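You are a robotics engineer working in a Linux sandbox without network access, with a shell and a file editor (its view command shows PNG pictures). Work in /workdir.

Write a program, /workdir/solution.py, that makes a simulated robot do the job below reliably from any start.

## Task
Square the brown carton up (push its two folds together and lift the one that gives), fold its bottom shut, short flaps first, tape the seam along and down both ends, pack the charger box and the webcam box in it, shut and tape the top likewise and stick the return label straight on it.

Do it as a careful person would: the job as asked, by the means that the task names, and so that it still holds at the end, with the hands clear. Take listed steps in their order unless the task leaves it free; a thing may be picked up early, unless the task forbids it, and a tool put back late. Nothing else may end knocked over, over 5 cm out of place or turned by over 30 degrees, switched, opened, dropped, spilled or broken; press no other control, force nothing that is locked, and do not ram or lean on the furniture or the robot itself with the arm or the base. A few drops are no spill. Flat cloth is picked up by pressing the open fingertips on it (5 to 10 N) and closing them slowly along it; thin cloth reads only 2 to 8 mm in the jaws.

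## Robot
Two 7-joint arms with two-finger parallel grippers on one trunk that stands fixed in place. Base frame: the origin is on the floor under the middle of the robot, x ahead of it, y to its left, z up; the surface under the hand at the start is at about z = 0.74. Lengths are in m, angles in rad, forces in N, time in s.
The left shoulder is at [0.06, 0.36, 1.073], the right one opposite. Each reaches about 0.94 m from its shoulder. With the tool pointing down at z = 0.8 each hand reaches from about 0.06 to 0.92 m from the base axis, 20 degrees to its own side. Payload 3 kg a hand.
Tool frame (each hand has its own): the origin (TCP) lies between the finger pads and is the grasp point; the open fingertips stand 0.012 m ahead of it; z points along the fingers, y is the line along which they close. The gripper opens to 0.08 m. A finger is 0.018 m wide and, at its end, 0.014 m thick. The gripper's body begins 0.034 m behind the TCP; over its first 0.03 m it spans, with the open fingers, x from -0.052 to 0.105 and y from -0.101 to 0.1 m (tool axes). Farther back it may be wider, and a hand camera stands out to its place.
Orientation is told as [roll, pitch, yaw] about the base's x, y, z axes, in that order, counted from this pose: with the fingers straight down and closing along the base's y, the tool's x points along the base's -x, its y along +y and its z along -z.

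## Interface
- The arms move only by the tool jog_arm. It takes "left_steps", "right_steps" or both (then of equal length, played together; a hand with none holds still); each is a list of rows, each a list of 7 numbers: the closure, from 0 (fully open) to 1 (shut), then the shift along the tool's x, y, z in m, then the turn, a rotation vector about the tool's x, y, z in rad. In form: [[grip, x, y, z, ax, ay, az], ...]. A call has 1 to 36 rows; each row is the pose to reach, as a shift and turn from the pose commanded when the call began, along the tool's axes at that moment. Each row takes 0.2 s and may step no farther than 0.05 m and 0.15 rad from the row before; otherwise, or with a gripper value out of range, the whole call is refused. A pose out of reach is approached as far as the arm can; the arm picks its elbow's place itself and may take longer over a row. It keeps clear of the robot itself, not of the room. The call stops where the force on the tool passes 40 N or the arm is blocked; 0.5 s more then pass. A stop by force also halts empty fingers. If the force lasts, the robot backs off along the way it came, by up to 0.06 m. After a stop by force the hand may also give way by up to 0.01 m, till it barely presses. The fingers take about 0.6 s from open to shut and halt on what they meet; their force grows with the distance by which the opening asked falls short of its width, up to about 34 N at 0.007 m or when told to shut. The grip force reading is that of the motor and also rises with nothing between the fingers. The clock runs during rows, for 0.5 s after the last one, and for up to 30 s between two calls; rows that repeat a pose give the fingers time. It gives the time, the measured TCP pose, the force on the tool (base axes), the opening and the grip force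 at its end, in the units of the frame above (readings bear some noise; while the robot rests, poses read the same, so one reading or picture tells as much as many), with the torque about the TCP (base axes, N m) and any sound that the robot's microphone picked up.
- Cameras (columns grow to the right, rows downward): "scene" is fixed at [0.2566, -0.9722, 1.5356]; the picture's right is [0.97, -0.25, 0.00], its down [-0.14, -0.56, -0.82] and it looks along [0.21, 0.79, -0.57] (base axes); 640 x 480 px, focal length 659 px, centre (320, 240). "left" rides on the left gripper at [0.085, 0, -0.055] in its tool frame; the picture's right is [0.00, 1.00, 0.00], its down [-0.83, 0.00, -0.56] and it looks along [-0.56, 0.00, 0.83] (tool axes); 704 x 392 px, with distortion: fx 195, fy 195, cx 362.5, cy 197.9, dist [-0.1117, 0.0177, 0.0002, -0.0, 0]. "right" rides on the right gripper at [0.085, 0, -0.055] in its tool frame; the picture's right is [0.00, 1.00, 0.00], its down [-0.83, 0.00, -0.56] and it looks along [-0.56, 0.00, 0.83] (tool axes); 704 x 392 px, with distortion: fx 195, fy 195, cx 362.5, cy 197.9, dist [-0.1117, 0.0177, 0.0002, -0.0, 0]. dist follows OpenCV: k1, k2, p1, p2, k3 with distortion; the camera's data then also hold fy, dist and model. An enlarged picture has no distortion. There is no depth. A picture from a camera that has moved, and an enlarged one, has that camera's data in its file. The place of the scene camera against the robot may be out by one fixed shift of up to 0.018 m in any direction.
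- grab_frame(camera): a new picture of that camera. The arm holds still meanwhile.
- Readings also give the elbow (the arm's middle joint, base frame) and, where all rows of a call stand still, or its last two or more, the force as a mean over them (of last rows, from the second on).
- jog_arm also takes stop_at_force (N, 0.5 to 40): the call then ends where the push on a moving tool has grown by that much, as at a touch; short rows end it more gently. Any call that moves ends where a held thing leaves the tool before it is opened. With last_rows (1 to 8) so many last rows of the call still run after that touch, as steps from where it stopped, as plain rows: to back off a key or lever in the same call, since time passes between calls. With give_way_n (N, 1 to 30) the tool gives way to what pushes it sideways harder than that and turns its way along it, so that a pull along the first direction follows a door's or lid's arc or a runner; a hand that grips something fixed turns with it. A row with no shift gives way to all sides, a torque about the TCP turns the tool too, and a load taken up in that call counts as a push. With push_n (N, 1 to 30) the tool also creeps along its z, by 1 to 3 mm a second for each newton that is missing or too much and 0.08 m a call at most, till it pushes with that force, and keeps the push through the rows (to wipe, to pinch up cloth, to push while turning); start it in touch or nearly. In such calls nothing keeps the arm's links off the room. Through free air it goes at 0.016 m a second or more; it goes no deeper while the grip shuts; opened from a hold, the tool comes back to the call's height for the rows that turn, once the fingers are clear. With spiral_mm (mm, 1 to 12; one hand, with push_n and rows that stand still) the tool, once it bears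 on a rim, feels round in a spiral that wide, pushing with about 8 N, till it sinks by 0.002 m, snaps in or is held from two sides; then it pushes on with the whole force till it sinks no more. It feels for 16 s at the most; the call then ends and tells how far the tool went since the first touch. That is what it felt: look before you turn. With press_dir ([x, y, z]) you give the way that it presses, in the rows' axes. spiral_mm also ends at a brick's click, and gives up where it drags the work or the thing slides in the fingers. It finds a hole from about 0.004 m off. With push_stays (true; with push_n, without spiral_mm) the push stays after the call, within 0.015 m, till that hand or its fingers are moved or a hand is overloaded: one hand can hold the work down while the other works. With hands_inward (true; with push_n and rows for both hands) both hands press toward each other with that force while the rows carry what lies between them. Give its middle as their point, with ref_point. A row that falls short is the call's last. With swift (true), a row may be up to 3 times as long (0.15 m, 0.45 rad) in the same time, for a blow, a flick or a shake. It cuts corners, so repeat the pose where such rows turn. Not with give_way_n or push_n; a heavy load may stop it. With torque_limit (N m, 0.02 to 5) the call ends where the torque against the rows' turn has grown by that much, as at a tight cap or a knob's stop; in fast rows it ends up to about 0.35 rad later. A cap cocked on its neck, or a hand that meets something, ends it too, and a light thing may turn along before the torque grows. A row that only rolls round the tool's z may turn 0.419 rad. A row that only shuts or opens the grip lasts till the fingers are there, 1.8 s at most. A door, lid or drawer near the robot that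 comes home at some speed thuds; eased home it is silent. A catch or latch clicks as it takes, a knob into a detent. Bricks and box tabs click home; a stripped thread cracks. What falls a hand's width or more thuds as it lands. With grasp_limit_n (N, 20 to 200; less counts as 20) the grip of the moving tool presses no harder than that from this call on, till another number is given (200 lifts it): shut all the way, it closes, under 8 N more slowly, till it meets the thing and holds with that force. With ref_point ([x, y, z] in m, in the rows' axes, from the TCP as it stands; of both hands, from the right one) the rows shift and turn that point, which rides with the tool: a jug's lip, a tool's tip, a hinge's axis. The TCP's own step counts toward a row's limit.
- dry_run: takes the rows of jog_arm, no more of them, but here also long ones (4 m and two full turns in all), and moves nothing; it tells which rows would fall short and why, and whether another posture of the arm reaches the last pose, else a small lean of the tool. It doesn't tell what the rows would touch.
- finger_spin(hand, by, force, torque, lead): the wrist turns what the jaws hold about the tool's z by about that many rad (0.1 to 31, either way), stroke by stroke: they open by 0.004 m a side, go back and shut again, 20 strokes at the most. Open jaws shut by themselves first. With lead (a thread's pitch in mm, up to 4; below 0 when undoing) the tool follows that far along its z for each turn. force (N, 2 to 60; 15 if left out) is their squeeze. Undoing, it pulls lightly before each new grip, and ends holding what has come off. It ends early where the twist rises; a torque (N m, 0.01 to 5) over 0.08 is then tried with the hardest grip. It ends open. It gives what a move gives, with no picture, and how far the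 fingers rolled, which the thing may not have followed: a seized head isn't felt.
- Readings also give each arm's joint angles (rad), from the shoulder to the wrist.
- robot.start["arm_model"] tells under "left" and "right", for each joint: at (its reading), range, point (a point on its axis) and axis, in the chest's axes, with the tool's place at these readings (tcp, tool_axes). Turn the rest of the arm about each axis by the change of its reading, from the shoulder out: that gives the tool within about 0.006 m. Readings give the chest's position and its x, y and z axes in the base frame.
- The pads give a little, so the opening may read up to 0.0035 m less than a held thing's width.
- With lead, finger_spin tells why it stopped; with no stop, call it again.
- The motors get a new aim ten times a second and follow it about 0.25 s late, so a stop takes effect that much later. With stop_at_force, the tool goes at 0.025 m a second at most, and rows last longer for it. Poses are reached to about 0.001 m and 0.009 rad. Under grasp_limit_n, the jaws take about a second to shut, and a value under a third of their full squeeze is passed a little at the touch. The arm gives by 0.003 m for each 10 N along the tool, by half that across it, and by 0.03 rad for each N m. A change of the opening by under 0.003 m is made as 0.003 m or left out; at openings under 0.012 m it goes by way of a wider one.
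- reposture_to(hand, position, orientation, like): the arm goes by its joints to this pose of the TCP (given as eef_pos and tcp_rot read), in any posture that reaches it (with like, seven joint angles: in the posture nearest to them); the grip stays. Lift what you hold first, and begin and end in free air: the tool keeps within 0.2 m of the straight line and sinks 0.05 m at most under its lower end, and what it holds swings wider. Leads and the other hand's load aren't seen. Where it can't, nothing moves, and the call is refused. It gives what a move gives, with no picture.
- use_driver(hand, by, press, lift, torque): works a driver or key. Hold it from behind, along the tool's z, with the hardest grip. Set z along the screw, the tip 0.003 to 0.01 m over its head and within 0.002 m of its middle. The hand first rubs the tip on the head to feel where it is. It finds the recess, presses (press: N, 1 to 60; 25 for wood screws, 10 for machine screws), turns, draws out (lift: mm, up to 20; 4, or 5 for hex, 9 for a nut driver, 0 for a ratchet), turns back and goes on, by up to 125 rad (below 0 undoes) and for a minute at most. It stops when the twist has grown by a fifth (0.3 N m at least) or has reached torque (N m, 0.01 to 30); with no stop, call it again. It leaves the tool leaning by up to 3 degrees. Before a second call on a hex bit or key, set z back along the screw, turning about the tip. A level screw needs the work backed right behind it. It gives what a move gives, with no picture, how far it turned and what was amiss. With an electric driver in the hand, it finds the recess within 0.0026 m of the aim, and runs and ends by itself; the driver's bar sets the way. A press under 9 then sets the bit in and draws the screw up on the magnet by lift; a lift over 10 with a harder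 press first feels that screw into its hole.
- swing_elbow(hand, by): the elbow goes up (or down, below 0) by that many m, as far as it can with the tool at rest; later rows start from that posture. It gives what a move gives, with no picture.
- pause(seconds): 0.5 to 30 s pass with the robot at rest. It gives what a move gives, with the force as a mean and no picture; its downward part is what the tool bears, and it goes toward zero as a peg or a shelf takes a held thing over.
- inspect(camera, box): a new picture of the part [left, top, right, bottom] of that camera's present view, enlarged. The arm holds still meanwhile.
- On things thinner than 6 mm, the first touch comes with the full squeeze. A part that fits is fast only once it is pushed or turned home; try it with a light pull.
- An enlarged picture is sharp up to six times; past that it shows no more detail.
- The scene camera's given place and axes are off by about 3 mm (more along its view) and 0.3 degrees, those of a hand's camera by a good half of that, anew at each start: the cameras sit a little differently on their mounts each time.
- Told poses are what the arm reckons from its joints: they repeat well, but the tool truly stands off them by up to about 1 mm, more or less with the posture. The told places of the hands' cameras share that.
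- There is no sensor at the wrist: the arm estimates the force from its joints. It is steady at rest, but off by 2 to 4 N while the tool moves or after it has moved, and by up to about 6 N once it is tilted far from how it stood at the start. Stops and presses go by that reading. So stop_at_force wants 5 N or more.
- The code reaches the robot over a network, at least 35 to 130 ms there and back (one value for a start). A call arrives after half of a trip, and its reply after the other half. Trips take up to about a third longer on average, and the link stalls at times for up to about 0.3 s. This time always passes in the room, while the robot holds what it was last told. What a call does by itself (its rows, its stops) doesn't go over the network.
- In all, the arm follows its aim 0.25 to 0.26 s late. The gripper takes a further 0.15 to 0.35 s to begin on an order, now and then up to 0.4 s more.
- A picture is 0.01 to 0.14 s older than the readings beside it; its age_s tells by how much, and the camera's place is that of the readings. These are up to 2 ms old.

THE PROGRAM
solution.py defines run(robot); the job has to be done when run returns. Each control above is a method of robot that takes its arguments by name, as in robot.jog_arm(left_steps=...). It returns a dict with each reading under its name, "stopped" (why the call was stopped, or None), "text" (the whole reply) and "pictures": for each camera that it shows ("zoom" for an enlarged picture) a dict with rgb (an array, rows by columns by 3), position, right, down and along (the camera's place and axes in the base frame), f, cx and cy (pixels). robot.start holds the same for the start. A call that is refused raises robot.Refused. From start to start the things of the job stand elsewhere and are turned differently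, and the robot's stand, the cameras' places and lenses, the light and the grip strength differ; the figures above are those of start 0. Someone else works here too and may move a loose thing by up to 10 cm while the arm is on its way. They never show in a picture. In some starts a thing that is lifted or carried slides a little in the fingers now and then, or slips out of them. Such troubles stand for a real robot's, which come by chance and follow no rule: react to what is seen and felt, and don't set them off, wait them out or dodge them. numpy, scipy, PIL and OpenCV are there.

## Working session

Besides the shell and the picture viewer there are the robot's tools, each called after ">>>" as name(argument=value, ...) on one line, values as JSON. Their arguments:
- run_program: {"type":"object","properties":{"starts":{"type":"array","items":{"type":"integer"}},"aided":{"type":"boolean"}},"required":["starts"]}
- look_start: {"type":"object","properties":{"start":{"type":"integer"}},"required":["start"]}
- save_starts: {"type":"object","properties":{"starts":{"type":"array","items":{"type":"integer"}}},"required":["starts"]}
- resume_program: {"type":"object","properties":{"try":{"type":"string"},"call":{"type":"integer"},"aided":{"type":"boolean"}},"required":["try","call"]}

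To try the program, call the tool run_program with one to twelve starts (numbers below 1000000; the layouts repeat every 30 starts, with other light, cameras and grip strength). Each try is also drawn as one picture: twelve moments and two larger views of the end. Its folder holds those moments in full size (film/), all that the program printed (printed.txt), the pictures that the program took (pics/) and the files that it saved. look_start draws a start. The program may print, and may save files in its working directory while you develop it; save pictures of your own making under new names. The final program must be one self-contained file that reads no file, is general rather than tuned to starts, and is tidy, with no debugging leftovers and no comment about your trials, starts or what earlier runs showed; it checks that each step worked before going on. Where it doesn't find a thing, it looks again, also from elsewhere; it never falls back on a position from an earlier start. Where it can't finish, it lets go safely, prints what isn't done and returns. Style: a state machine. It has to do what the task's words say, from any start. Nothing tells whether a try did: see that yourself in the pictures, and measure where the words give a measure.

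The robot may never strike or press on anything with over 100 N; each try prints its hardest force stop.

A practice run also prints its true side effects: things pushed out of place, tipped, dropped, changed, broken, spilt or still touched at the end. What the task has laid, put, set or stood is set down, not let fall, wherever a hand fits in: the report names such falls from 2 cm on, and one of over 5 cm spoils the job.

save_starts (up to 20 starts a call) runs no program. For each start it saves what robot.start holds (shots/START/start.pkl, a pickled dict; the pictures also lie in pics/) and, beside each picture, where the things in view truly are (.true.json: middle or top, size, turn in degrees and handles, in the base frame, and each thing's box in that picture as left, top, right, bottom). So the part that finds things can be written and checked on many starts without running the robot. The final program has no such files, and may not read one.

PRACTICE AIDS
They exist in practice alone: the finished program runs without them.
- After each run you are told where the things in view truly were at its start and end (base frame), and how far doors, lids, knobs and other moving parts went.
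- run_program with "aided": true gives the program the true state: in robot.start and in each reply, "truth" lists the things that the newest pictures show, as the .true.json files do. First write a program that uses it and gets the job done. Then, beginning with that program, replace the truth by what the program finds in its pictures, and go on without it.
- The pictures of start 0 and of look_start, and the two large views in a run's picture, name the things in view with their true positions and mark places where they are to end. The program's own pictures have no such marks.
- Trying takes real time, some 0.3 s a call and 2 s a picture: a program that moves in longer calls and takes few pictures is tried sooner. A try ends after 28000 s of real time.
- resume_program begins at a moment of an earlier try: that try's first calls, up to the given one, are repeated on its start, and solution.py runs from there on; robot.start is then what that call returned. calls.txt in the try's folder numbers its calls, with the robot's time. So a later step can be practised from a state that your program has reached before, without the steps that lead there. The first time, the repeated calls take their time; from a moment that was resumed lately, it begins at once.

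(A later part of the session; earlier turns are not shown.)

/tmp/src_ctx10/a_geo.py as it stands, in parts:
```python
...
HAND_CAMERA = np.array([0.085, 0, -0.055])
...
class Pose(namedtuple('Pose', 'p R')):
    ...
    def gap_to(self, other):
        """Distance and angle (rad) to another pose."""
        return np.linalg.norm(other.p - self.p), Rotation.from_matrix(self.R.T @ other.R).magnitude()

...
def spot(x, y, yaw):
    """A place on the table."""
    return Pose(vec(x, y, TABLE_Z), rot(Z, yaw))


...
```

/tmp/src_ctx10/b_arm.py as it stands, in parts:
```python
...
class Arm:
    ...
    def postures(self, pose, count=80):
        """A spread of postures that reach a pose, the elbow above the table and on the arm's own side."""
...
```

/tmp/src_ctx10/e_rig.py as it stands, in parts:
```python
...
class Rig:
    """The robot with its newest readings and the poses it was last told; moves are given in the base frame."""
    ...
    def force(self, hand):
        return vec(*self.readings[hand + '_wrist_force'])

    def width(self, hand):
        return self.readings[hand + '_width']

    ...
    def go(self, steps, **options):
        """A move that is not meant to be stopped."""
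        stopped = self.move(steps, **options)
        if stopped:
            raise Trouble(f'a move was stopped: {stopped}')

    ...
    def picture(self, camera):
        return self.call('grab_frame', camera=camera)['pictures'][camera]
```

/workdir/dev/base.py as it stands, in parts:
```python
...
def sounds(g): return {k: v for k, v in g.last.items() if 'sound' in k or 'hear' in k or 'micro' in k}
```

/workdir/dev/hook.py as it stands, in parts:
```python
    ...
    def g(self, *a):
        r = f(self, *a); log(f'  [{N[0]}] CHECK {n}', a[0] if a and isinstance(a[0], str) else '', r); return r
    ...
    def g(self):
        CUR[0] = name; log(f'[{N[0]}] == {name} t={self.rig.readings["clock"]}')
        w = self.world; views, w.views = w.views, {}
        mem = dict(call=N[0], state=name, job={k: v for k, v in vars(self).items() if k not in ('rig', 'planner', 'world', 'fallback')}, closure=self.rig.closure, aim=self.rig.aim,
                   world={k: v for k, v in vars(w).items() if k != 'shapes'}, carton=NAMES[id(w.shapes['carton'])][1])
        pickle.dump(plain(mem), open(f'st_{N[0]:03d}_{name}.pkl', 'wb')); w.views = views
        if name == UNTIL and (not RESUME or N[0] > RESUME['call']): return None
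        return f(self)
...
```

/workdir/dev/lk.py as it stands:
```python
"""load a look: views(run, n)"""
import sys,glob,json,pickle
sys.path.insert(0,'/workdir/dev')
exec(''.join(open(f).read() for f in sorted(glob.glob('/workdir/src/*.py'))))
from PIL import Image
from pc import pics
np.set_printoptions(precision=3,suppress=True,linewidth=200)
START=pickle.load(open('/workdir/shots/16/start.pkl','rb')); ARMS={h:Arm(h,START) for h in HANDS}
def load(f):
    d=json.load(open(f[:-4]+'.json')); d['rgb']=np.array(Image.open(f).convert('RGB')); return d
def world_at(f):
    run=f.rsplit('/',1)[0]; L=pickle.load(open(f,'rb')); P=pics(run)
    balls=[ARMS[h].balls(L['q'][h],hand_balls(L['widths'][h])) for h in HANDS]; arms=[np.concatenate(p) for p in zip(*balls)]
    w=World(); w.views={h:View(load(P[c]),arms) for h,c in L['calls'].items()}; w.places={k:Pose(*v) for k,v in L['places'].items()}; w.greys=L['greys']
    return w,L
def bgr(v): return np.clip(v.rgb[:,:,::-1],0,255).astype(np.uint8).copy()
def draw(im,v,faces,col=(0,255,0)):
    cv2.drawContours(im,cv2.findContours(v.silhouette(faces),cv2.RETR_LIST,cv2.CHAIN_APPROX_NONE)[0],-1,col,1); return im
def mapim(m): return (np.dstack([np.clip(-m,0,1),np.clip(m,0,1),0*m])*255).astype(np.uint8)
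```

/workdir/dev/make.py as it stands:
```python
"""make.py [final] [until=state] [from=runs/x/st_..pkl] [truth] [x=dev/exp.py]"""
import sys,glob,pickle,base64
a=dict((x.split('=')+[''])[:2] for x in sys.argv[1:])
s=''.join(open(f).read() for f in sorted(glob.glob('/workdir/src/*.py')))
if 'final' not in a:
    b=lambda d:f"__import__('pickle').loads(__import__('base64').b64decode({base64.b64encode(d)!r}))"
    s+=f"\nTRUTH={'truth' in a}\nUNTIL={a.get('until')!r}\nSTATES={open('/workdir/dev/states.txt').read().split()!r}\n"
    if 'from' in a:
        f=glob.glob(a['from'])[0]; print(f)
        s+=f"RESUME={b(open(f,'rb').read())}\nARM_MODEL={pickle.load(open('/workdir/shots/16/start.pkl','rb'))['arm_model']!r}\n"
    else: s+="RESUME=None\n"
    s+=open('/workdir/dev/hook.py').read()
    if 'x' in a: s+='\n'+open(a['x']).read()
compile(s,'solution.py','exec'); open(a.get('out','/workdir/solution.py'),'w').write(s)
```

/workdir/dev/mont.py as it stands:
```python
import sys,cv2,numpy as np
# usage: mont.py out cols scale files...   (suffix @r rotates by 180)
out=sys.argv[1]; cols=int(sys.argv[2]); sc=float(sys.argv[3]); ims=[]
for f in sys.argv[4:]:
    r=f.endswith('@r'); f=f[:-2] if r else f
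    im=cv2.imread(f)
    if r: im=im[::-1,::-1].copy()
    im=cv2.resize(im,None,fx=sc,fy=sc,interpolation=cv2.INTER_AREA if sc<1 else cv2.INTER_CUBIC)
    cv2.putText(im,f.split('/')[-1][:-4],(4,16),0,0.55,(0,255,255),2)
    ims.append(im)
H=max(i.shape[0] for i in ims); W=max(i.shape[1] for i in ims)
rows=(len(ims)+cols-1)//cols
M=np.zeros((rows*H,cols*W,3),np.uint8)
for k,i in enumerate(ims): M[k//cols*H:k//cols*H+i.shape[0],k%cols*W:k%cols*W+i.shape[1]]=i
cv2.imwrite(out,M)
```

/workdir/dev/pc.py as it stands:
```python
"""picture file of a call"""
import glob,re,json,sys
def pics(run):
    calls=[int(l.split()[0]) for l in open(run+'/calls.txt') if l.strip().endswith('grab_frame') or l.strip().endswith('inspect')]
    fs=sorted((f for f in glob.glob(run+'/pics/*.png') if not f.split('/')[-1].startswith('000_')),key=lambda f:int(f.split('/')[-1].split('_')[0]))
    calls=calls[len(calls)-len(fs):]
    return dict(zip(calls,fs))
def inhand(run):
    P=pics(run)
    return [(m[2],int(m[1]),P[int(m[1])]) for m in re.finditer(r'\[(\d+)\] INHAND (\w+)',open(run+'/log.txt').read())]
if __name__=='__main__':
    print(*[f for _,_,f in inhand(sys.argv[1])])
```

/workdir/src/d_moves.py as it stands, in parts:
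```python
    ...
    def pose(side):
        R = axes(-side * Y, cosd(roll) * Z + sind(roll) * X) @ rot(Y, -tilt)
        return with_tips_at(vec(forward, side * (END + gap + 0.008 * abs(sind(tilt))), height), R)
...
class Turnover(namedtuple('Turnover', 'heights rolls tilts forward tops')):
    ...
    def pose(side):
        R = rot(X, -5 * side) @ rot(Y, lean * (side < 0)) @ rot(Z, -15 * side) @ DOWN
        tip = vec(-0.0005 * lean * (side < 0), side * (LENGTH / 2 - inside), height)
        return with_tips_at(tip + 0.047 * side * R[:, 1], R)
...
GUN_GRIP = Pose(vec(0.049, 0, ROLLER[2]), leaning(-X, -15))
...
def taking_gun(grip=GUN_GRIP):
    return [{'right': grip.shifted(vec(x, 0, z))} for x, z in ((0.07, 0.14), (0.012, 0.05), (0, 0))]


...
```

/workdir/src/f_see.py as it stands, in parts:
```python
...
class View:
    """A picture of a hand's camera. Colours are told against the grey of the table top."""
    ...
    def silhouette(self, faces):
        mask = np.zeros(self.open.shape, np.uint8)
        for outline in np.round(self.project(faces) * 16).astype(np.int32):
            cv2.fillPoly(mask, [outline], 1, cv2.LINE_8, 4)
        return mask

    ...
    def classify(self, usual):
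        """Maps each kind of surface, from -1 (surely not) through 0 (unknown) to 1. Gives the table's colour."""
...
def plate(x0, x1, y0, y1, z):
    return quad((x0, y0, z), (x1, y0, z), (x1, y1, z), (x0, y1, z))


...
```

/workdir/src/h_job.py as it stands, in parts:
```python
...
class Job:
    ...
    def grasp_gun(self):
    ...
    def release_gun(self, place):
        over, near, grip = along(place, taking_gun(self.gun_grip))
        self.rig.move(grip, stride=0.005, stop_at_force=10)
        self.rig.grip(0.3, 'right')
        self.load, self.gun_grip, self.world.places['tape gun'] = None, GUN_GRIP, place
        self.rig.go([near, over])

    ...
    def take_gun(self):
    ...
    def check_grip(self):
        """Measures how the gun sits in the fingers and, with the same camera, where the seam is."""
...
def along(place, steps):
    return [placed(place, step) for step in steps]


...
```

View /workdir/runs/070_start80/film.png

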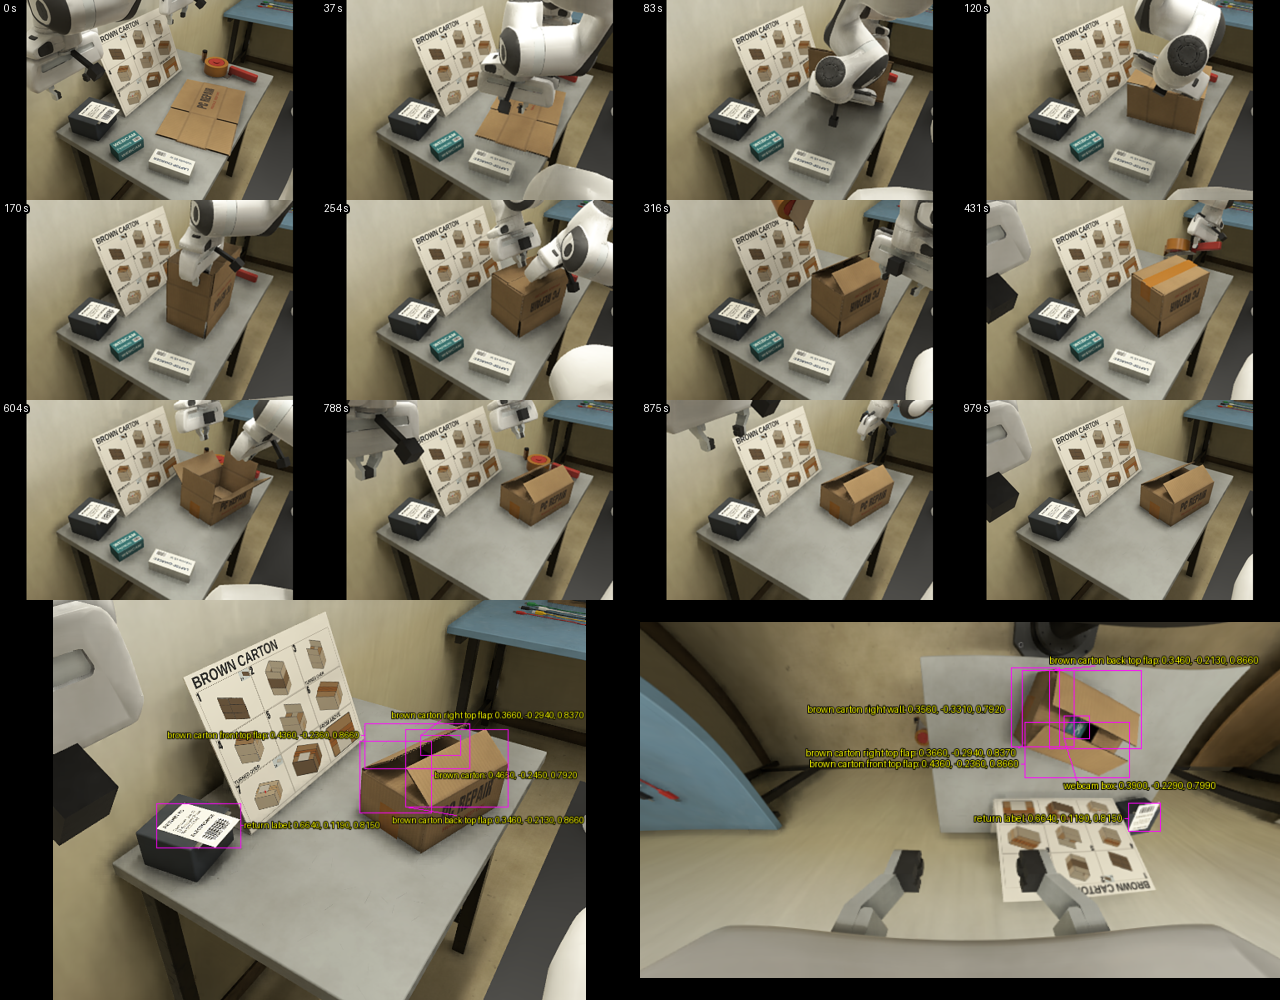

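```bash
cd /workdir; cat > dev/exp.py <<'E'
def experiment(job):
    rig = job.rig
    def tell(tag):
        rig.picture('scene'); g=[t for t in rig.readings.get('truth') or [] if 'gun' in t['name']]
        print(tag, rig.readings['clock'], rig.pose('right').p, rig.width('right'), rig.readings['right_grip_force'], g and (g[0]['centre'], g[0]['yaw'], g[0].get('tilt')), rig.sounds[-3:])
    tell('start')
    _rep = Rig.repose
    def rep(self, hand, pose, like):
        print('repose', hand, self.pose(hand).p, '->', pose.p, 'turn', round(self.pose(hand).gap_to(pose)[1],2), self.postures[hand], like, 'tool z', pose.R[:,2], 'y', pose.R[:,1])
        try: return _rep(self, hand, pose, like)
        finally: tell('after')
    Rig.repose = rep
    try: job.check_grip()
    except Trouble as t: print(t)
E
python dev/make.py truth from=runs/070_start80/st_466_check_grip.pkl x=dev/exp.py
```

```text
runs/070_start80/st_466_check_grip.pkl
```

>>> resume_program(try="runs/070_start80", call=466, aided=true)

```text
start 80: the program ran to its end; ended at 820 s after 7 calls; force stops 0; side effects: none; picture: runs/071_start80/film.png
truly, at the start (base frame, m): brown carton middle [0.388, -0.088, 0.742], turned -79.0 degrees; charger box middle [0.37, 0.134, 0.758], turned 10.0 degrees; brown carton inside top [0.344, -0.097, 0.818], turned -79.0 degrees; webcam box middle [0.526, 0.147, 0.76], turned -106.0 degrees; return label middle [0.664, 0.119, 0.815], turned -80.0 degrees; carton leaflet middle [0.709, -0.18, 0.882], turned -90.0 degrees; label feeder middle [0.689, 0.123, 0.777], turned -80.0 degrees; brown carton back top flap middle [0.505, -0.218, 0.751], turned to 0.0 degrees (shut 90.0, open 0.0); brown carton back wall middle [0.417, -0.235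, 0.751], turned to 178.0 degrees (shut 90.0, open 0.0); red tape gun middle [0.453, -0.462, 0.769], turned -9.0 degrees; brown carton front top flap middle [0.475, -0.071, 0.742], turned to 0.0 degrees (shut 90.0, open 0.0); brown carton back bottom flap middle [0.33, -0.252, 0.751], turned to 0.0 degrees (shut 90.0, open 0.0); brown carton left top flap middle [0.465, -0.037, 0.748], turned to 0.0 degrees (shut 90.0, open 0.0); brown carton left wall middle [0.381, -0.054, 0.748], turned to 2.0 degrees (shut 90.0, open 0.0)
truly, at the end (base frame, m): brown carton middle [0.465, -0.245, 0.792], turned -108.0 degrees; charger box middle [0.393, -0.226, 0.761], turned -18.0 degrees; brown carton inside top [0.392, -0.222, 0.748], turned -108.0 degrees; webcam box middle [0.39, -0.229, 0.799], turned -17.0 degrees; return label middle [0.664, 0.119, 0.815], turned -80.0 degrees; red tape gun middle [0.44, -0.513, 0.769], turned -51.0 degrees; brown carton right wall middle [0.356, -0.331, 0.792], turned to 87.5 degrees (shut 90.0, open 0.0); brown carton right top flap middle [0.366, -0.294, 0.837], turned to 93.5 degrees (shut 90.0, open 0.0); brown carton right bottom flap middle [0.366, -0.294, 0.749], turned to 94.5 degrees (shut 90.0, open 0.0); brown carton back top flap middle [0.346, -0.213, 0.866], turned to 53.0 degrees (shut 90.0, open 0.0); brown carton front top flap middle [0.436, -0.236, 0.866], turned to 53.0 degrees (shut 90.0, open 0.0); brown carton left top flap middle [0.415, -0.155, 0.84], turned to 88.8 degrees (shut 90.0, open 0.0); brown carton back bottom flap middle [0.353, -0.216, 0.742], turned to 90.0 degrees (shut 90.0, open 0.0); brown carton back wall middle [0.317, -0.204, 0.792], turned to 92.5 degrees (shut 90.0, open 0.0); brown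 carton left wall middle [0.425, -0.118, 0.792], turned to 87.5 degrees (shut 90.0, open 0.0); carton leaflet middle [0.709, -0.18, 0.882], turned -90.0 degrees
truly, parts that move: brown carton back top flap turns from 90 (shut) to 0 (open) degrees: 0 at the start, -87.5 to 90.3 on the way, 53 at the end; brown carton back wall turns from 90 (shut) to 0 (open) degrees: 178 at the start, 45.3 to 178 on the way, 92.5 at the end; brown carton front top flap turns from 90 (shut) to 0 (open) degrees: 0 at the start, -87.8 to 90.3 on the way, 53 at the end; brown carton back bottom flap turns from 90 (shut) to 0 (open) degrees: 0 at the start, -1.6 to 90.5 on the way, 90 at the end; brown carton left top flap turns from 90 (shut) to 0 (open) degrees: 0 at the start, -0.1 to 144.5 on the way, 88.8 at the end; brown carton left wall turns from 90 (shut) to 0 (open) degrees: 2 at the start, 2 to 134.7 on the way, 87.5 at the end; brown carton left bottom flap turns from 90 (shut) to 0 (open) degrees: 0 at the start, 0 to 146 on the way, 89.7 at the end; brown carton front bottom flap turns from 90 (shut) to 0 (open) degrees: 0 at the start, -1.5 to 90.4 on the way, 90 at the end
start 812.8 [ 0.48  -0.514  0.909] 0.0217 26.0 ([0.514, -0.501, 0.867], -5.0, 19) []
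repose left [0.401 0.469 1.17 ] -> [0.551 0.14  1.207] turn 0.94 [-0.094 -0.653 -0.169  2.419 -0.105  1.37  -0.206] [ 0.448 -0.135 -0.035  1.898  0.029  1.288 -0.531] tool z [ 0.07  -0.066 -0.995] y [0.805 0.593 0.017]
after 815.7 [ 0.48  -0.514  0.909] 0.0217 25.9 ([0.514, -0.501, 0.867], -5.0, 19) []
repose left [0.551 0.141 1.207] -> [ 0.374 -0.278  1.16 ] turn 0.97 [ 0.419 -0.138 -0.009  1.901  0.03   1.288 -0.532] [ 0.989  0.383  0.099  1.376  0.163  1.207 -0.855] tool z [-0.081 -0.246 -0.966] y [ 0.95  -0.312  0.   ]
after 818.2 [ 0.48  -0.514  0.909] 0.0217 26.4 ([0.514, -0.501, 0.867], -5.0, 19) []
repose right [ 0.48  -0.514  0.909] -> [ 0.4   -0.633  0.857] turn 0.66 [-2.089  0.813  1.566  2.609 -1.3    0.71   0.574] [-1.595  0.31   1.021  2.47  -0.976  0.906  0.388] tool z [-0.315 -0.31  -0.897] y [ 0.127  0.923 -0.364]
472 STOP stopped (right hand): the held thing left the tool; the commanded pose
after 819.6 [ 0.447 -0.54   0.848] 0.0 21.3 ([0.44, -0.513, 0.769], -51.0, 0) []
a change of posture was stopped: stopped (right hand): the held thing left the tool; the commanded pose is now the measured one
end 473 check_grip 6s
```

```bash
cd /workdir; cat > dev/exp.py <<'E'
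def experiment(job):
    rig = job.rig
    def tell(tag):
        rig.picture('scene'); g=[t for t in rig.readings.get('truth') or [] if 'gun' in t['name']]
        print(tag, rig.readings['clock'], rig.pose('right').p, rig.width('right'), rig.readings['right_grip_force'], g and (g[0]['centre'], g[0]['handles'], g[0]['yaw'], g[0].get('tilt')), rig.force('right'), rig.readings['right_wrist_torque'])
    _move = Rig.move
    def mv(self, *a, **k):
        try: return _move(self, *a, **k)
        finally: tell('mv')
    Rig.move = mv
    job.take_gun()
    cv2.imwrite('r.jpg', rig.picture('right')['rgb'][:,:,::-1])
E
python dev/make.py truth from=runs/070_start80/st_448_take_gun.pkl x=dev/exp.py
```

```text
runs/070_start80/st_448_take_gun.pkl
```

>>> resume_program(try="runs/070_start80", call=448, aided=true)

```text
start 80: the program ran to its end; ended at 811 s after 27 calls; force stops 0; side effects: tape gun is still touched; picture: runs/072_start80/film.png
truly, at the start (base frame, m): brown carton middle [0.388, -0.088, 0.742], turned -79.0 degrees; charger box middle [0.37, 0.134, 0.758], turned 10.0 degrees; brown carton inside top [0.344, -0.097, 0.818], turned -79.0 degrees; webcam box middle [0.526, 0.147, 0.76], turned -106.0 degrees; return label middle [0.664, 0.119, 0.815], turned -80.0 degrees; carton leaflet middle [0.709, -0.18, 0.882], turned -90.0 degrees; label feeder middle [0.689, 0.123, 0.777], turned -80.0 degrees; brown carton back top flap middle [0.505, -0.218, 0.751], turned to 0.0 degrees (shut 90.0, open 0.0); brown carton back wall middle [0.417, -0.235, 0.751], turned to 178.0 degrees (shut 90.0, open 0.0); red tape gun middle [0.453, -0.462, 0.769], turned -9.0 degrees; brown carton front top flap middle [0.475, -0.071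, 0.742], turned to 0.0 degrees (shut 90.0, open 0.0); brown carton back bottom flap middle [0.33, -0.252, 0.751], turned to 0.0 degrees (shut 90.0, open 0.0); brown carton left top flap middle [0.465, -0.037, 0.748], turned to 0.0 degrees (shut 90.0, open 0.0); brown carton left wall middle [0.381, -0.054, 0.748], turned to 2.0 degrees (shut 90.0, open 0.0)
truly, at the end (base frame, m): brown carton middle [0.465, -0.245, 0.792], turned -108.0 degrees; charger box middle [0.393, -0.226, 0.761], turned -18.0 degrees; brown carton inside top [0.392, -0.222, 0.748], turned -108.0 degrees; webcam box middle [0.39, -0.229, 0.799], turned -17.0 degrees; return label middle [0.664, 0.119, 0.815], turned -80.0 degrees; red tape gun middle [0.513, -0.5, 0.868], turned -5.0 degrees; brown carton right wall middle [0.356, -0.331, 0.792], turned to 87.5 degrees (shut 90.0, open 0.0); brown carton right top flap middle [0.366, -0.294, 0.837], turned to 93.5 degrees (shut 90.0, open 0.0); brown carton front top flap middle [0.436, -0.236, 0.866], turned to 53.0 degrees (shut 90.0, open 0.0); brown carton back top flap middle [0.346, -0.213, 0.866], turned to 53.0 degrees (shut 90.0, open 0.0); brown carton back bottom flap middle [0.353, -0.216, 0.742], turned to 90.0 degrees (shut 90.0, open 0.0); brown carton back wall middle [0.317, -0.204, 0.792], turned to 92.5 degrees (shut 90.0, open 0.0); brown carton left top flap middle [0.415, -0.155, 0.84], turned to 88.8 degrees (shut 90.0, open 0.0); brown carton left bottom flap middle [0.415, -0.155, 0.745], turned to 89.7 degrees (shut 90.0, open 0.0); carton leaflet middle [0.709, -0.18, 0.882], turned -90.0 degrees; brown carton left wall middle [0.425, -0.118, 0.792], turned to 87.5 degrees (shut 90.0, open 0.0)
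truly, parts that move: brown carton back top flap turns from 90 (shut) to 0 (open) degrees: 0 at the start, -87.5 to 90.3 on the way, 53 at the end; brown carton back wall turns from 90 (shut) to 0 (open) degrees: 178 at the start, 45.3 to 178 on the way, 92.5 at the end; brown carton front top flap turns from 90 (shut) to 0 (open) degrees: 0 at the start, -87.8 to 90.3 on the way, 53 at the end; brown carton back bottom flap turns from 90 (shut) to 0 (open) degrees: 0 at the start, -1.6 to 90.5 on the way, 90 at the end; brown carton left top flap turns from 90 (shut) to 0 (open) degrees: 0 at the start, -0.1 to 144.5 on the way, 88.8 at the end; brown carton left wall turns from 90 (shut) to 0 (open) degrees: 2 at the start, 2 to 134.7 on the way, 87.5 at the end; brown carton left bottom flap turns from 90 (shut) to 0 (open) degrees: 0 at the start, 0 to 146 on the way, 89.7 at the end; brown carton front bottom flap turns from 90 (shut) to 0 (open) degrees: 0 at the start, -1.5 to 90.4 on the way, 90 at the end
mv 799.3 [ 0.478 -0.518  0.909] 0.0 20.1 ([0.455, -0.496, 0.769], [[0.36, -0.501, 0.769]], -7.0, 0) [ 1.3  3.3 -1.5] [-0.39, 0.11, -0.09]
mv 801.1 [ 0.478 -0.518  0.909] 0.056 0.1 ([0.455, -0.496, 0.769], [[0.36, -0.501, 0.769]], -7.0, 0) [ 1.2  3.3 -1.4] [-0.37, 0.1, -0.09]
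mv 803.1 [ 0.423 -0.508  0.819] 0.056 0.0 ([0.455, -0.496, 0.769], [[0.36, -0.501, 0.769]], -7.0, 0) [0.6 0.8 0.1] [-0.05, 0.09, 0.12]
mv 805.8 [ 0.41  -0.507  0.769] 0.056 0.1 ([0.455, -0.496, 0.769], [[0.36, -0.501, 0.769]], -7.0, 0) [1.6 0.7 0.3] [-0.06, 0.14, 0.18]
mv 807.7 [ 0.41  -0.508  0.769] 0.022 25.8 ([0.455, -0.494, 0.769], [[0.36, -0.503, 0.769]], -5.0, 0) [ 2.  -0.3  0.9] [-0.03, 0.16, 0.16]
mv 809.5 [ 0.422 -0.509  0.819] 0.0217 26.1 ([0.46, -0.495, 0.786], [[0.366, -0.505, 0.798]], -5.0, 8) [-1.5  2.7 -5.7] [-0.53, -0.25, 0.01]
mv 810.9 [ 0.48  -0.514  0.909] 0.0217 26.0 ([0.513, -0.5, 0.868], [[0.423, -0.509, 0.898]], -5.0, 19) [-1.2  1.3 -6.3] [-0.29, -0.04, 0.11]
end 475 take_gun 15s
```

```bash
cd /workdir; cat > dev/exp.py <<'E'
def experiment(job):
    rig = job.rig
    def tell(tag):
        rig.picture('scene'); g=[t for t in rig.readings.get('truth') or [] if 'gun' in t['name']]
        print(tag, rig.readings['clock'], rig.pose('right').p, rig.width('right'), g and (g[0]['centre'], g[0]['handles'], g[0]['yaw'], g[0].get('tilt')))
        cv2.imwrite(f'r_{tag}.png', rig.picture('right')['rgb'][:,:,::-1])
    for k in range(2):
        place = job.grasp_gun(); tell(f'{k}a')
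        over, near, _ = along(place, taking_gun())
        rig.go(near, stride=0.01); tell(f'{k}b')
        rig.go(over); tell(f'{k}c')
        rig.go(near)
        job.release_gun(place); tell(f'{k}d')
E
python dev/make.py truth from=runs/070_start80/st_448_take_gun.pkl x=dev/exp.py
```

```text
runs/070_start80/st_448_take_gun.pkl
```

>>> resume_program(try="runs/070_start80", call=448, aided=true)

```text
start 80: the program ran to its end; ended at 840 s after 54 calls; force stops 0; side effects: none; picture: runs/073_start80/film.png
truly, at the start (base frame, m): brown carton middle [0.388, -0.088, 0.742], turned -79.0 degrees; charger box middle [0.37, 0.134, 0.758], turned 10.0 degrees; brown carton inside top [0.344, -0.097, 0.818], turned -79.0 degrees; webcam box middle [0.526, 0.147, 0.76], turned -106.0 degrees; return label middle [0.664, 0.119, 0.815], turned -80.0 degrees; carton leaflet middle [0.709, -0.18, 0.882], turned -90.0 degrees; label feeder middle [0.689, 0.123, 0.777], turned -80.0 degrees; brown carton back top flap middle [0.505, -0.218, 0.751], turned to 0.0 degrees (shut 90.0, open 0.0); brown carton back wall middle [0.417, -0.235, 0.751], turned to 178.0 degrees (shut 90.0, open 0.0); red tape gun middle [0.453, -0.462, 0.769], turned -9.0 degrees; brown carton front top flap middle [0.475, -0.071, 0.742], turned to 0.0 degrees (shut 90.0, open 0.0); brown carton back bottom flap middle [0.33, -0.252, 0.751], turned to 0.0 degrees (shut 90.0, open 0.0); brown carton left top flap middle [0.465, -0.037, 0.748], turned to 0.0 degrees (shut 90.0, open 0.0); brown carton left wall middle [0.381, -0.054, 0.748], turned to 2.0 degrees (shut 90.0, open 0.0)
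truly, at the end (base frame, m): brown carton middle [0.465, -0.245, 0.792], turned -108.0 degrees; return label middle [0.664, 0.119, 0.815], turned -80.0 degrees; red tape gun middle [0.455, -0.493, 0.769], turned -3.0 degrees; brown carton right wall middle [0.356, -0.331, 0.792], turned to 87.5 degrees (shut 90.0, open 0.0); brown carton right top flap middle [0.366, -0.294, 0.837], turned to 93.5 degrees (shut 90.0, open 0.0); brown carton front top flap middle [0.436, -0.236, 0.866], turned to 53.0 degrees (shut 90.0, open 0.0); brown carton back top flap middle [0.346, -0.213, 0.866], turned to 53.0 degrees (shut 90.0, open 0.0); brown carton back wall middle [0.317, -0.204, 0.792], turned to 92.5 degrees (shut 90.0, open 0.0); brown carton left top flap middle [0.415, -0.155, 0.84], turned to 88.8 degrees (shut 90.0, open 0.0); brown carton left bottom flap middle [0.415, -0.155, 0.745], turned to 89.7 degrees (shut 90.0, open 0.0); carton leaflet middle [0.709, -0.18, 0.882], turned -90.0 degrees; brown carton left wall middle [0.425, -0.118, 0.792], turned to 87.5 degrees (shut 90.0, open 0.0)
truly, parts that move: brown carton back top flap turns from 90 (shut) to 0 (open) degrees: 0 at the start, 0 to 53 on the way, 53 at the end; brown carton back wall turns from 90 (shut) to 0 (open) degrees: 178 at the start, 92.5 to 178 on the way, 92.5 at the end; brown carton front top flap turns from 90 (shut) to 0 (open) degrees: 0 at the start, 0 to 53 on the way, 53 at the end; brown carton back bottom flap turns from 90 (shut) to 0 (open) degrees: 0 at the start, 0 to 90 on the way, 90 at the end; brown carton left top flap turns from 90 (shut) to 0 (open) degrees: 0 at the start, 0 to 88.8 on the way, 88.8 at the end; brown carton left wall turns from 90 (shut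) to 0 (open) degrees: 2 at the start, 2 to 87.5 on the way, 87.5 at the end; brown carton right top flap turns from 90 (shut) to 0 (open) degrees: 93.5 at the start, 93.5 to 93.5 on the way, 93.5 at the end; brown carton right wall turns from 90 (shut) to 0 (open) degrees: 87.5 at the start, 87.5 to 87.5 on the way, 87.5 at the end
0a 807.3 [ 0.411 -0.508  0.769] 0.022 ([0.455, -0.494, 0.769], [[0.36, -0.503, 0.769]], -5.0, 0)
0b 809.5 [ 0.422 -0.508  0.819] 0.022 ([0.466, -0.495, 0.818], [[0.372, -0.504, 0.821]], -5.0, 2)
0c 811.0 [ 0.48  -0.513  0.909] 0.022 ([0.524, -0.5, 0.908], [[0.43, -0.509, 0.911]], -5.0, 2)
0d 818.6 [ 0.48  -0.514  0.909] 0.056 ([0.455, -0.494, 0.769], [[0.36, -0.503, 0.769]], -5.0, 0)
1a 828.4 [ 0.41  -0.508  0.769] 0.022 ([0.454, -0.493, 0.769], [[0.36, -0.505, 0.769]], -3.0, 0)
1b 830.4 [ 0.422 -0.509  0.819] 0.022 ([0.466, -0.493, 0.819], [[0.372, -0.506, 0.82]], -3.0, 1)
1c 832.0 [ 0.48  -0.511  0.909] 0.022 ([0.524, -0.496, 0.909], [[0.43, -0.509, 0.91]], -3.0, 1)
1d 839.6 [ 0.48  -0.511  0.909] 0.056 ([0.455, -0.493, 0.769], [[0.36, -0.506, 0.769]], -3.0, 0)
end 502 None 34s
```

```bash
cd /workdir; d=$(ls -d runs/*_start80 | tail -1); python dev/mont.py /tmp/a.jpg 3 0.7 $d/r_0[abc].png $d/r_1[abc].png
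```

```text
(no output)
```

View /tmp/a.jpg

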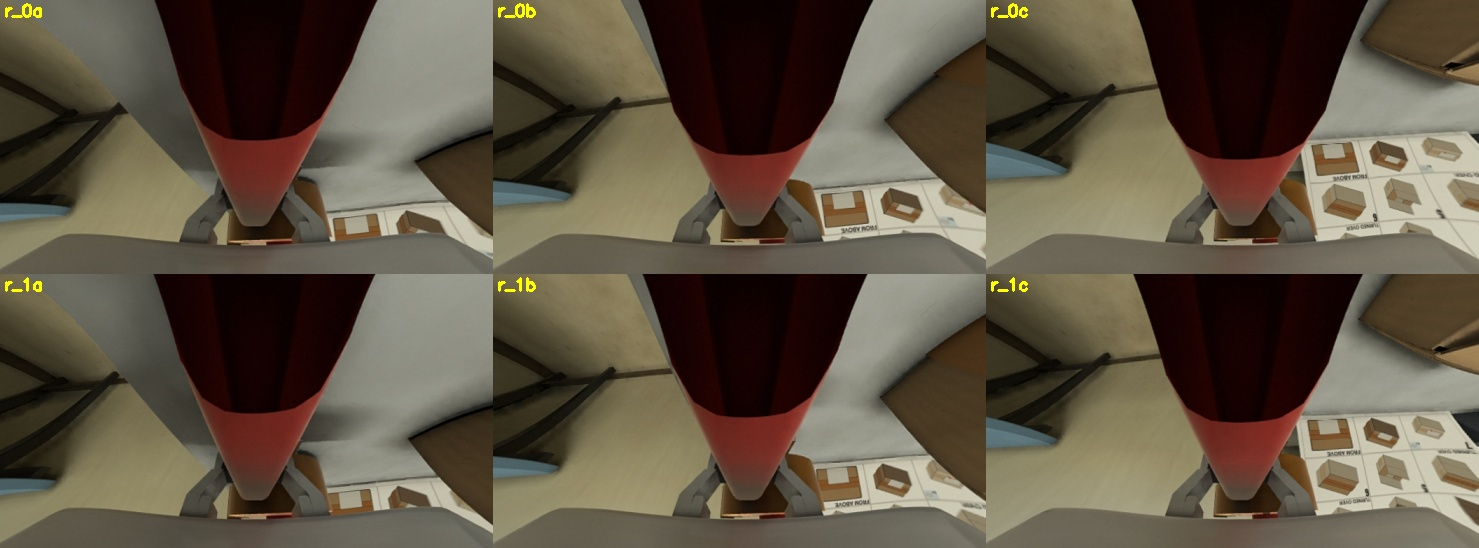

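View /workdir/runs/072_start80/r.jpg

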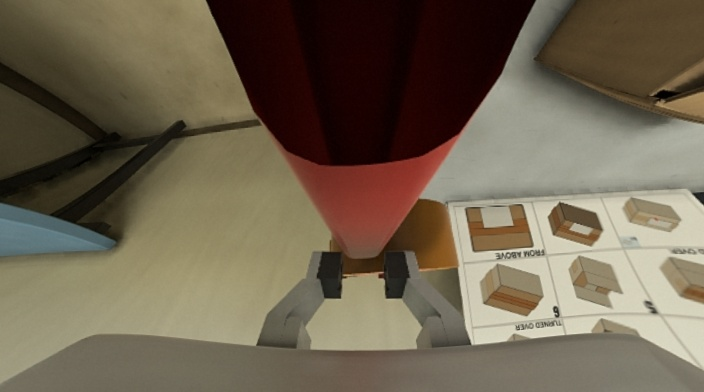

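```bash
cd /workdir; grep -h "held gun" runs/06[7-9]*/log.txt runs/070*/log.txt | cut -c1-70 | awk '{print $4,$6,$7,$8,$9}' | tr '\n' ';'; echo; cat src/b_arm.py | sed -n '/^def hand_balls/,$p' | head -60; grep -n "class Block" -A32 src/a_geo.py
```

```text
m=0.77 [ 1. 0. -0.];m=0.78 [0. 0. 1.] c;m=0.81 [ -2. 0. -12.];m=0.81 [ -2. 0. -11.];m=0.77 [ 5. 0. -1.];m=0.78 [ 5. 0. -1.];m=0.76 [ 0. 0. -2.];m=0.76 [-4. 0. -3.] c;m=0.80 [-2. -0. 0.] c;m=0.81 [-3. -0. -1.] c;m=0.80 [-0. 0. 3.] c;m=0.80 [-0. 0. 3.] c;m=0.79 [ 0. 0. -8.];m=0.80 [ 0. 0. -8.];m=0.75 [-0. 0. 1.] c;m=0.78 [-1. 0. -1.] c;m=0.79 [-6. 0. -1.] c;m=0.82 [-2. 0. -1.] c;m=0.81 [-4. 0. -1.] c;m=0.74 [ 3. 0. -3.];m=0.76 [ 2. 0. -3.];m=0.78 [-0. 0. 0.] c;m=0.79 [-1. 0. 1.] c;m=0.77 [-1. 0. -4.] c;m=0.80 [ 0. 0. -1.];m=0.77 [ 4. -0. -8.];m=0.76 [ 6. 0. -9.];m=0.78 [ 2. 0. -10.];m=0.69 [-2. 0. 1.] c;m=0.76 [-1. 0. -1.] c;m=0.77 [ -1. 0. -12.];m=0.79 [ 0. -0. -7.];m=0.79 [-1. 0. -7.] c;m=0.79 [ -0. -0. -10.];
def hand_balls(width):
    fingers = [(0, side * (width / 2 + out), z, radius) for side in (-1, 1)
               for out, z, radius in ((0.006, 0.002, 0.0105), (0.012, -0.013, 0.012), (0.02, -0.028, 0.014))]
    return np.vstack([HAND_BALLS, fingers])


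def twists(tool, points, directions):
    """How each joint moves and turns the tool; a turn counts as the way that it makes at 0.3 m."""
    return np.concatenate([np.cross(directions, tool[..., None, :] - points), 0.3 * directions], -1)


class Arm:
    """Kinematics of one arm. Joint angles come in arrays of any number of postures."""

    def __init__(self, hand, start):
        model, chest = start['arm_model'][hand], vec(*start['chest position'])
        left, _, right = np.linalg.svd(np.transpose(model['tool_axes']))
        self.hand = hand
        self.at = vec(*model['at'])
        self.low, self.high = np.transpose(model['range'])
        self.points = chest + model['point']
        self.axes = np.array([unit(vec(*axis)) for axis in model['axis']])
        self.tool = Pose(chest + model['tcp'], left @ right)
        self.skew = np.array([np.cross(axis, -np.eye(3)) for axis in self.axes])
        self.plate_side = -HANDS[hand] * np.sign(self.axes[5] @ Y)

    def forward(self, q):
        """Tool position and axes, and a point and the axis of each joint."""
        shape = q.shape[:-1]
        R, shift = np.broadcast_to(np.eye(3), shape + (3, 3)), np.zeros(shape + (3,))
        points, directions = np.empty(shape + (7, 3)), np.empty(shape + (7, 3))
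        for i, skew in enumerate(self.skew):
            points[..., i, :], directions[..., i, :] = R @ self.points[i] + shift, R @ self.axes[i]
            angle = (q[..., i] - self.at[i])[..., None, None]
            R = R @ (np.eye(3) + np.sin(angle) * skew + (1 - np.cos(angle)) * (skew @ skew))
            shift = points[..., i, :] - R @ self.points[i]
        return R @ self.tool.p + shift, R @ self.tool.R, points, directions

    def pose(self, q):
        return Pose(*self.forward(q)[:2])

    def solve(self, q, pose, rounds):
        """Moves postures to a pose by the least joint motion, as the arm itself does. Also gives what is left."""
        for _ in range(rounds):
            p, R, points, directions = self.forward(q)
            turn = pose.R @ R.swapaxes(1, 2)
            turn = np.stack([turn[:, i, j] - turn[:, j, i] for i, j in ((2, 1), (0, 2), (1, 0))], 1) / 2
            error = np.hstack([pose.p - p, 0.3 * turn])
            jacobian = twists(p, points, directions)
            weights = np.linalg.solve(jacobian.swapaxes(1, 2) @ jacobian + 1e-5 * np.eye(6), error[..., None])
            change = (jacobian @ weights)[..., 0]
            change /= np.maximum(1, np.abs(change).max(1, keepdims=True) / 0.5)
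            q = np.clip(q + change, self.low, self.high)
        return q, np.linalg.norm(error, axis=1) + np.linalg.norm(R - pose.R, axis=(1, 2)) / 50

    def postures(self, pose, count=80):
        """A spread of postures that reach a pose, the elbow above the table and on the arm's own side."""
        seeds = np.random.default_rng(0).uniform([-1.5, -1, -1.3, 1, -2, 0.3, self.low[6]],
                                                 [1.5, 1, 1.3, 2.7, 2, 2.5, self.high[6]], (count, 7))
        q, miss = self.solve(seeds, pose, 25)
115:class Block(namedtuple('Block', 'pose half berth')):
116-    """A box that the arms keep clear of; berth is the distance that is comfortable for a hand."""
117-
118-    @classmethod
119-    def on(cls, place, low, high, berth=0.03):
120-        low, high = vec(*low), vec(*high)
121-        return cls(Pose(place @ ((low + high) / 2), place.R), (high - low) / 2, berth)
122-
123-    def clearance(self, centres, radii):
124-        out = np.abs((centres - self.pose.p) @ self.pose.R) - self.half
125-        return (np.linalg.norm(np.maximum(out, 0), axis=-1) + np.minimum(out.max(-1), 0) - radii).min(-1)
126-
```

```bash
cd /workdir; cat > /tmp/t6.py <<'E'
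exec(open('/workdir/dev/lk.py').read())
d=json.load(open(glob.glob('runs/073_start80/pics/*right.json')[-1]))
tool=spot(0.4,-0.5,0)@GUN_GRIP
cam=Pose(tool@HAND_CAMERA, tool.R@np.array([[0,1,0],[-.83,0,-.56],[-.56,0,.83]]).T)
d.update(position=cam.p,right=cam.R[:,0],down=cam.R[:,1],along=cam.R[:,2])
w,L=world_at('runs/070_start80/look_461.pkl')
ims=[]
for f in sorted(glob.glob('runs/073_start80/r_*[abc].png'))+['runs/072_start80/r.jpg']:
    d['rgb']=np.array(Image.open(f).convert('RGB'))
    v=View(d,(np.array([[5.,5,5]]),np.array([.01]))); v.classify(L['greys']['right'])
    out=[]
    for a,b in ((0,0.02),(0.01,0.04),(0.02,0.04),(0.03,0.05),(0.04,0.06)):
        m=v.silhouette(spot(0.4,-0.5,0)@plate(a,b,-0.006,0.006,0.046))>0
        out.append(round((v.maps['red'][m]>0).mean(),2))
    print(f,out)
    ims.append(np.hstack([draw(bgr(v),v,spot(0.4,-0.5,0)@plate(0.02,0.04,-0.006,0.006,0.046)),mapim(v.maps['red'])]))
cv2.imwrite('/tmp/a.jpg',cv2.resize(np.vstack([ims[2],ims[-1]]),None,fx=.7,fy=.7))
E
python /tmp/t6.py
```

```text
runs/073_start80/r_0a.png [np.float64(0.32), np.float64(0.0), np.float64(0.0), np.float64(0.0), np.float64(0.0)]
runs/073_start80/r_0b.png [np.float64(0.44), np.float64(0.0), np.float64(0.0), np.float64(0.0), np.float64(0.0)]
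runs/073_start80/r_0c.png [np.float64(0.61), np.float64(0.07), np.float64(0.0), np.float64(0.0), np.float64(0.0)]
runs/073_start80/r_1a.png [np.float64(0.31), np.float64(0.0), np.float64(0.0), np.float64(0.0), np.float64(0.0)]
runs/073_start80/r_1b.png [np.float64(0.35), np.float64(0.0), np.float64(0.0), np.float64(0.0), np.float64(0.0)]
runs/073_start80/r_1c.png [np.float64(0.6), np.float64(0.05), np.float64(0.0), np.float64(0.0), np.float64(0.0)]
runs/072_start80/r.jpg [np.float64(0.0), np.float64(0.0), np.float64(0.0), np.float64(0.0), np.float64(0.0)]
```

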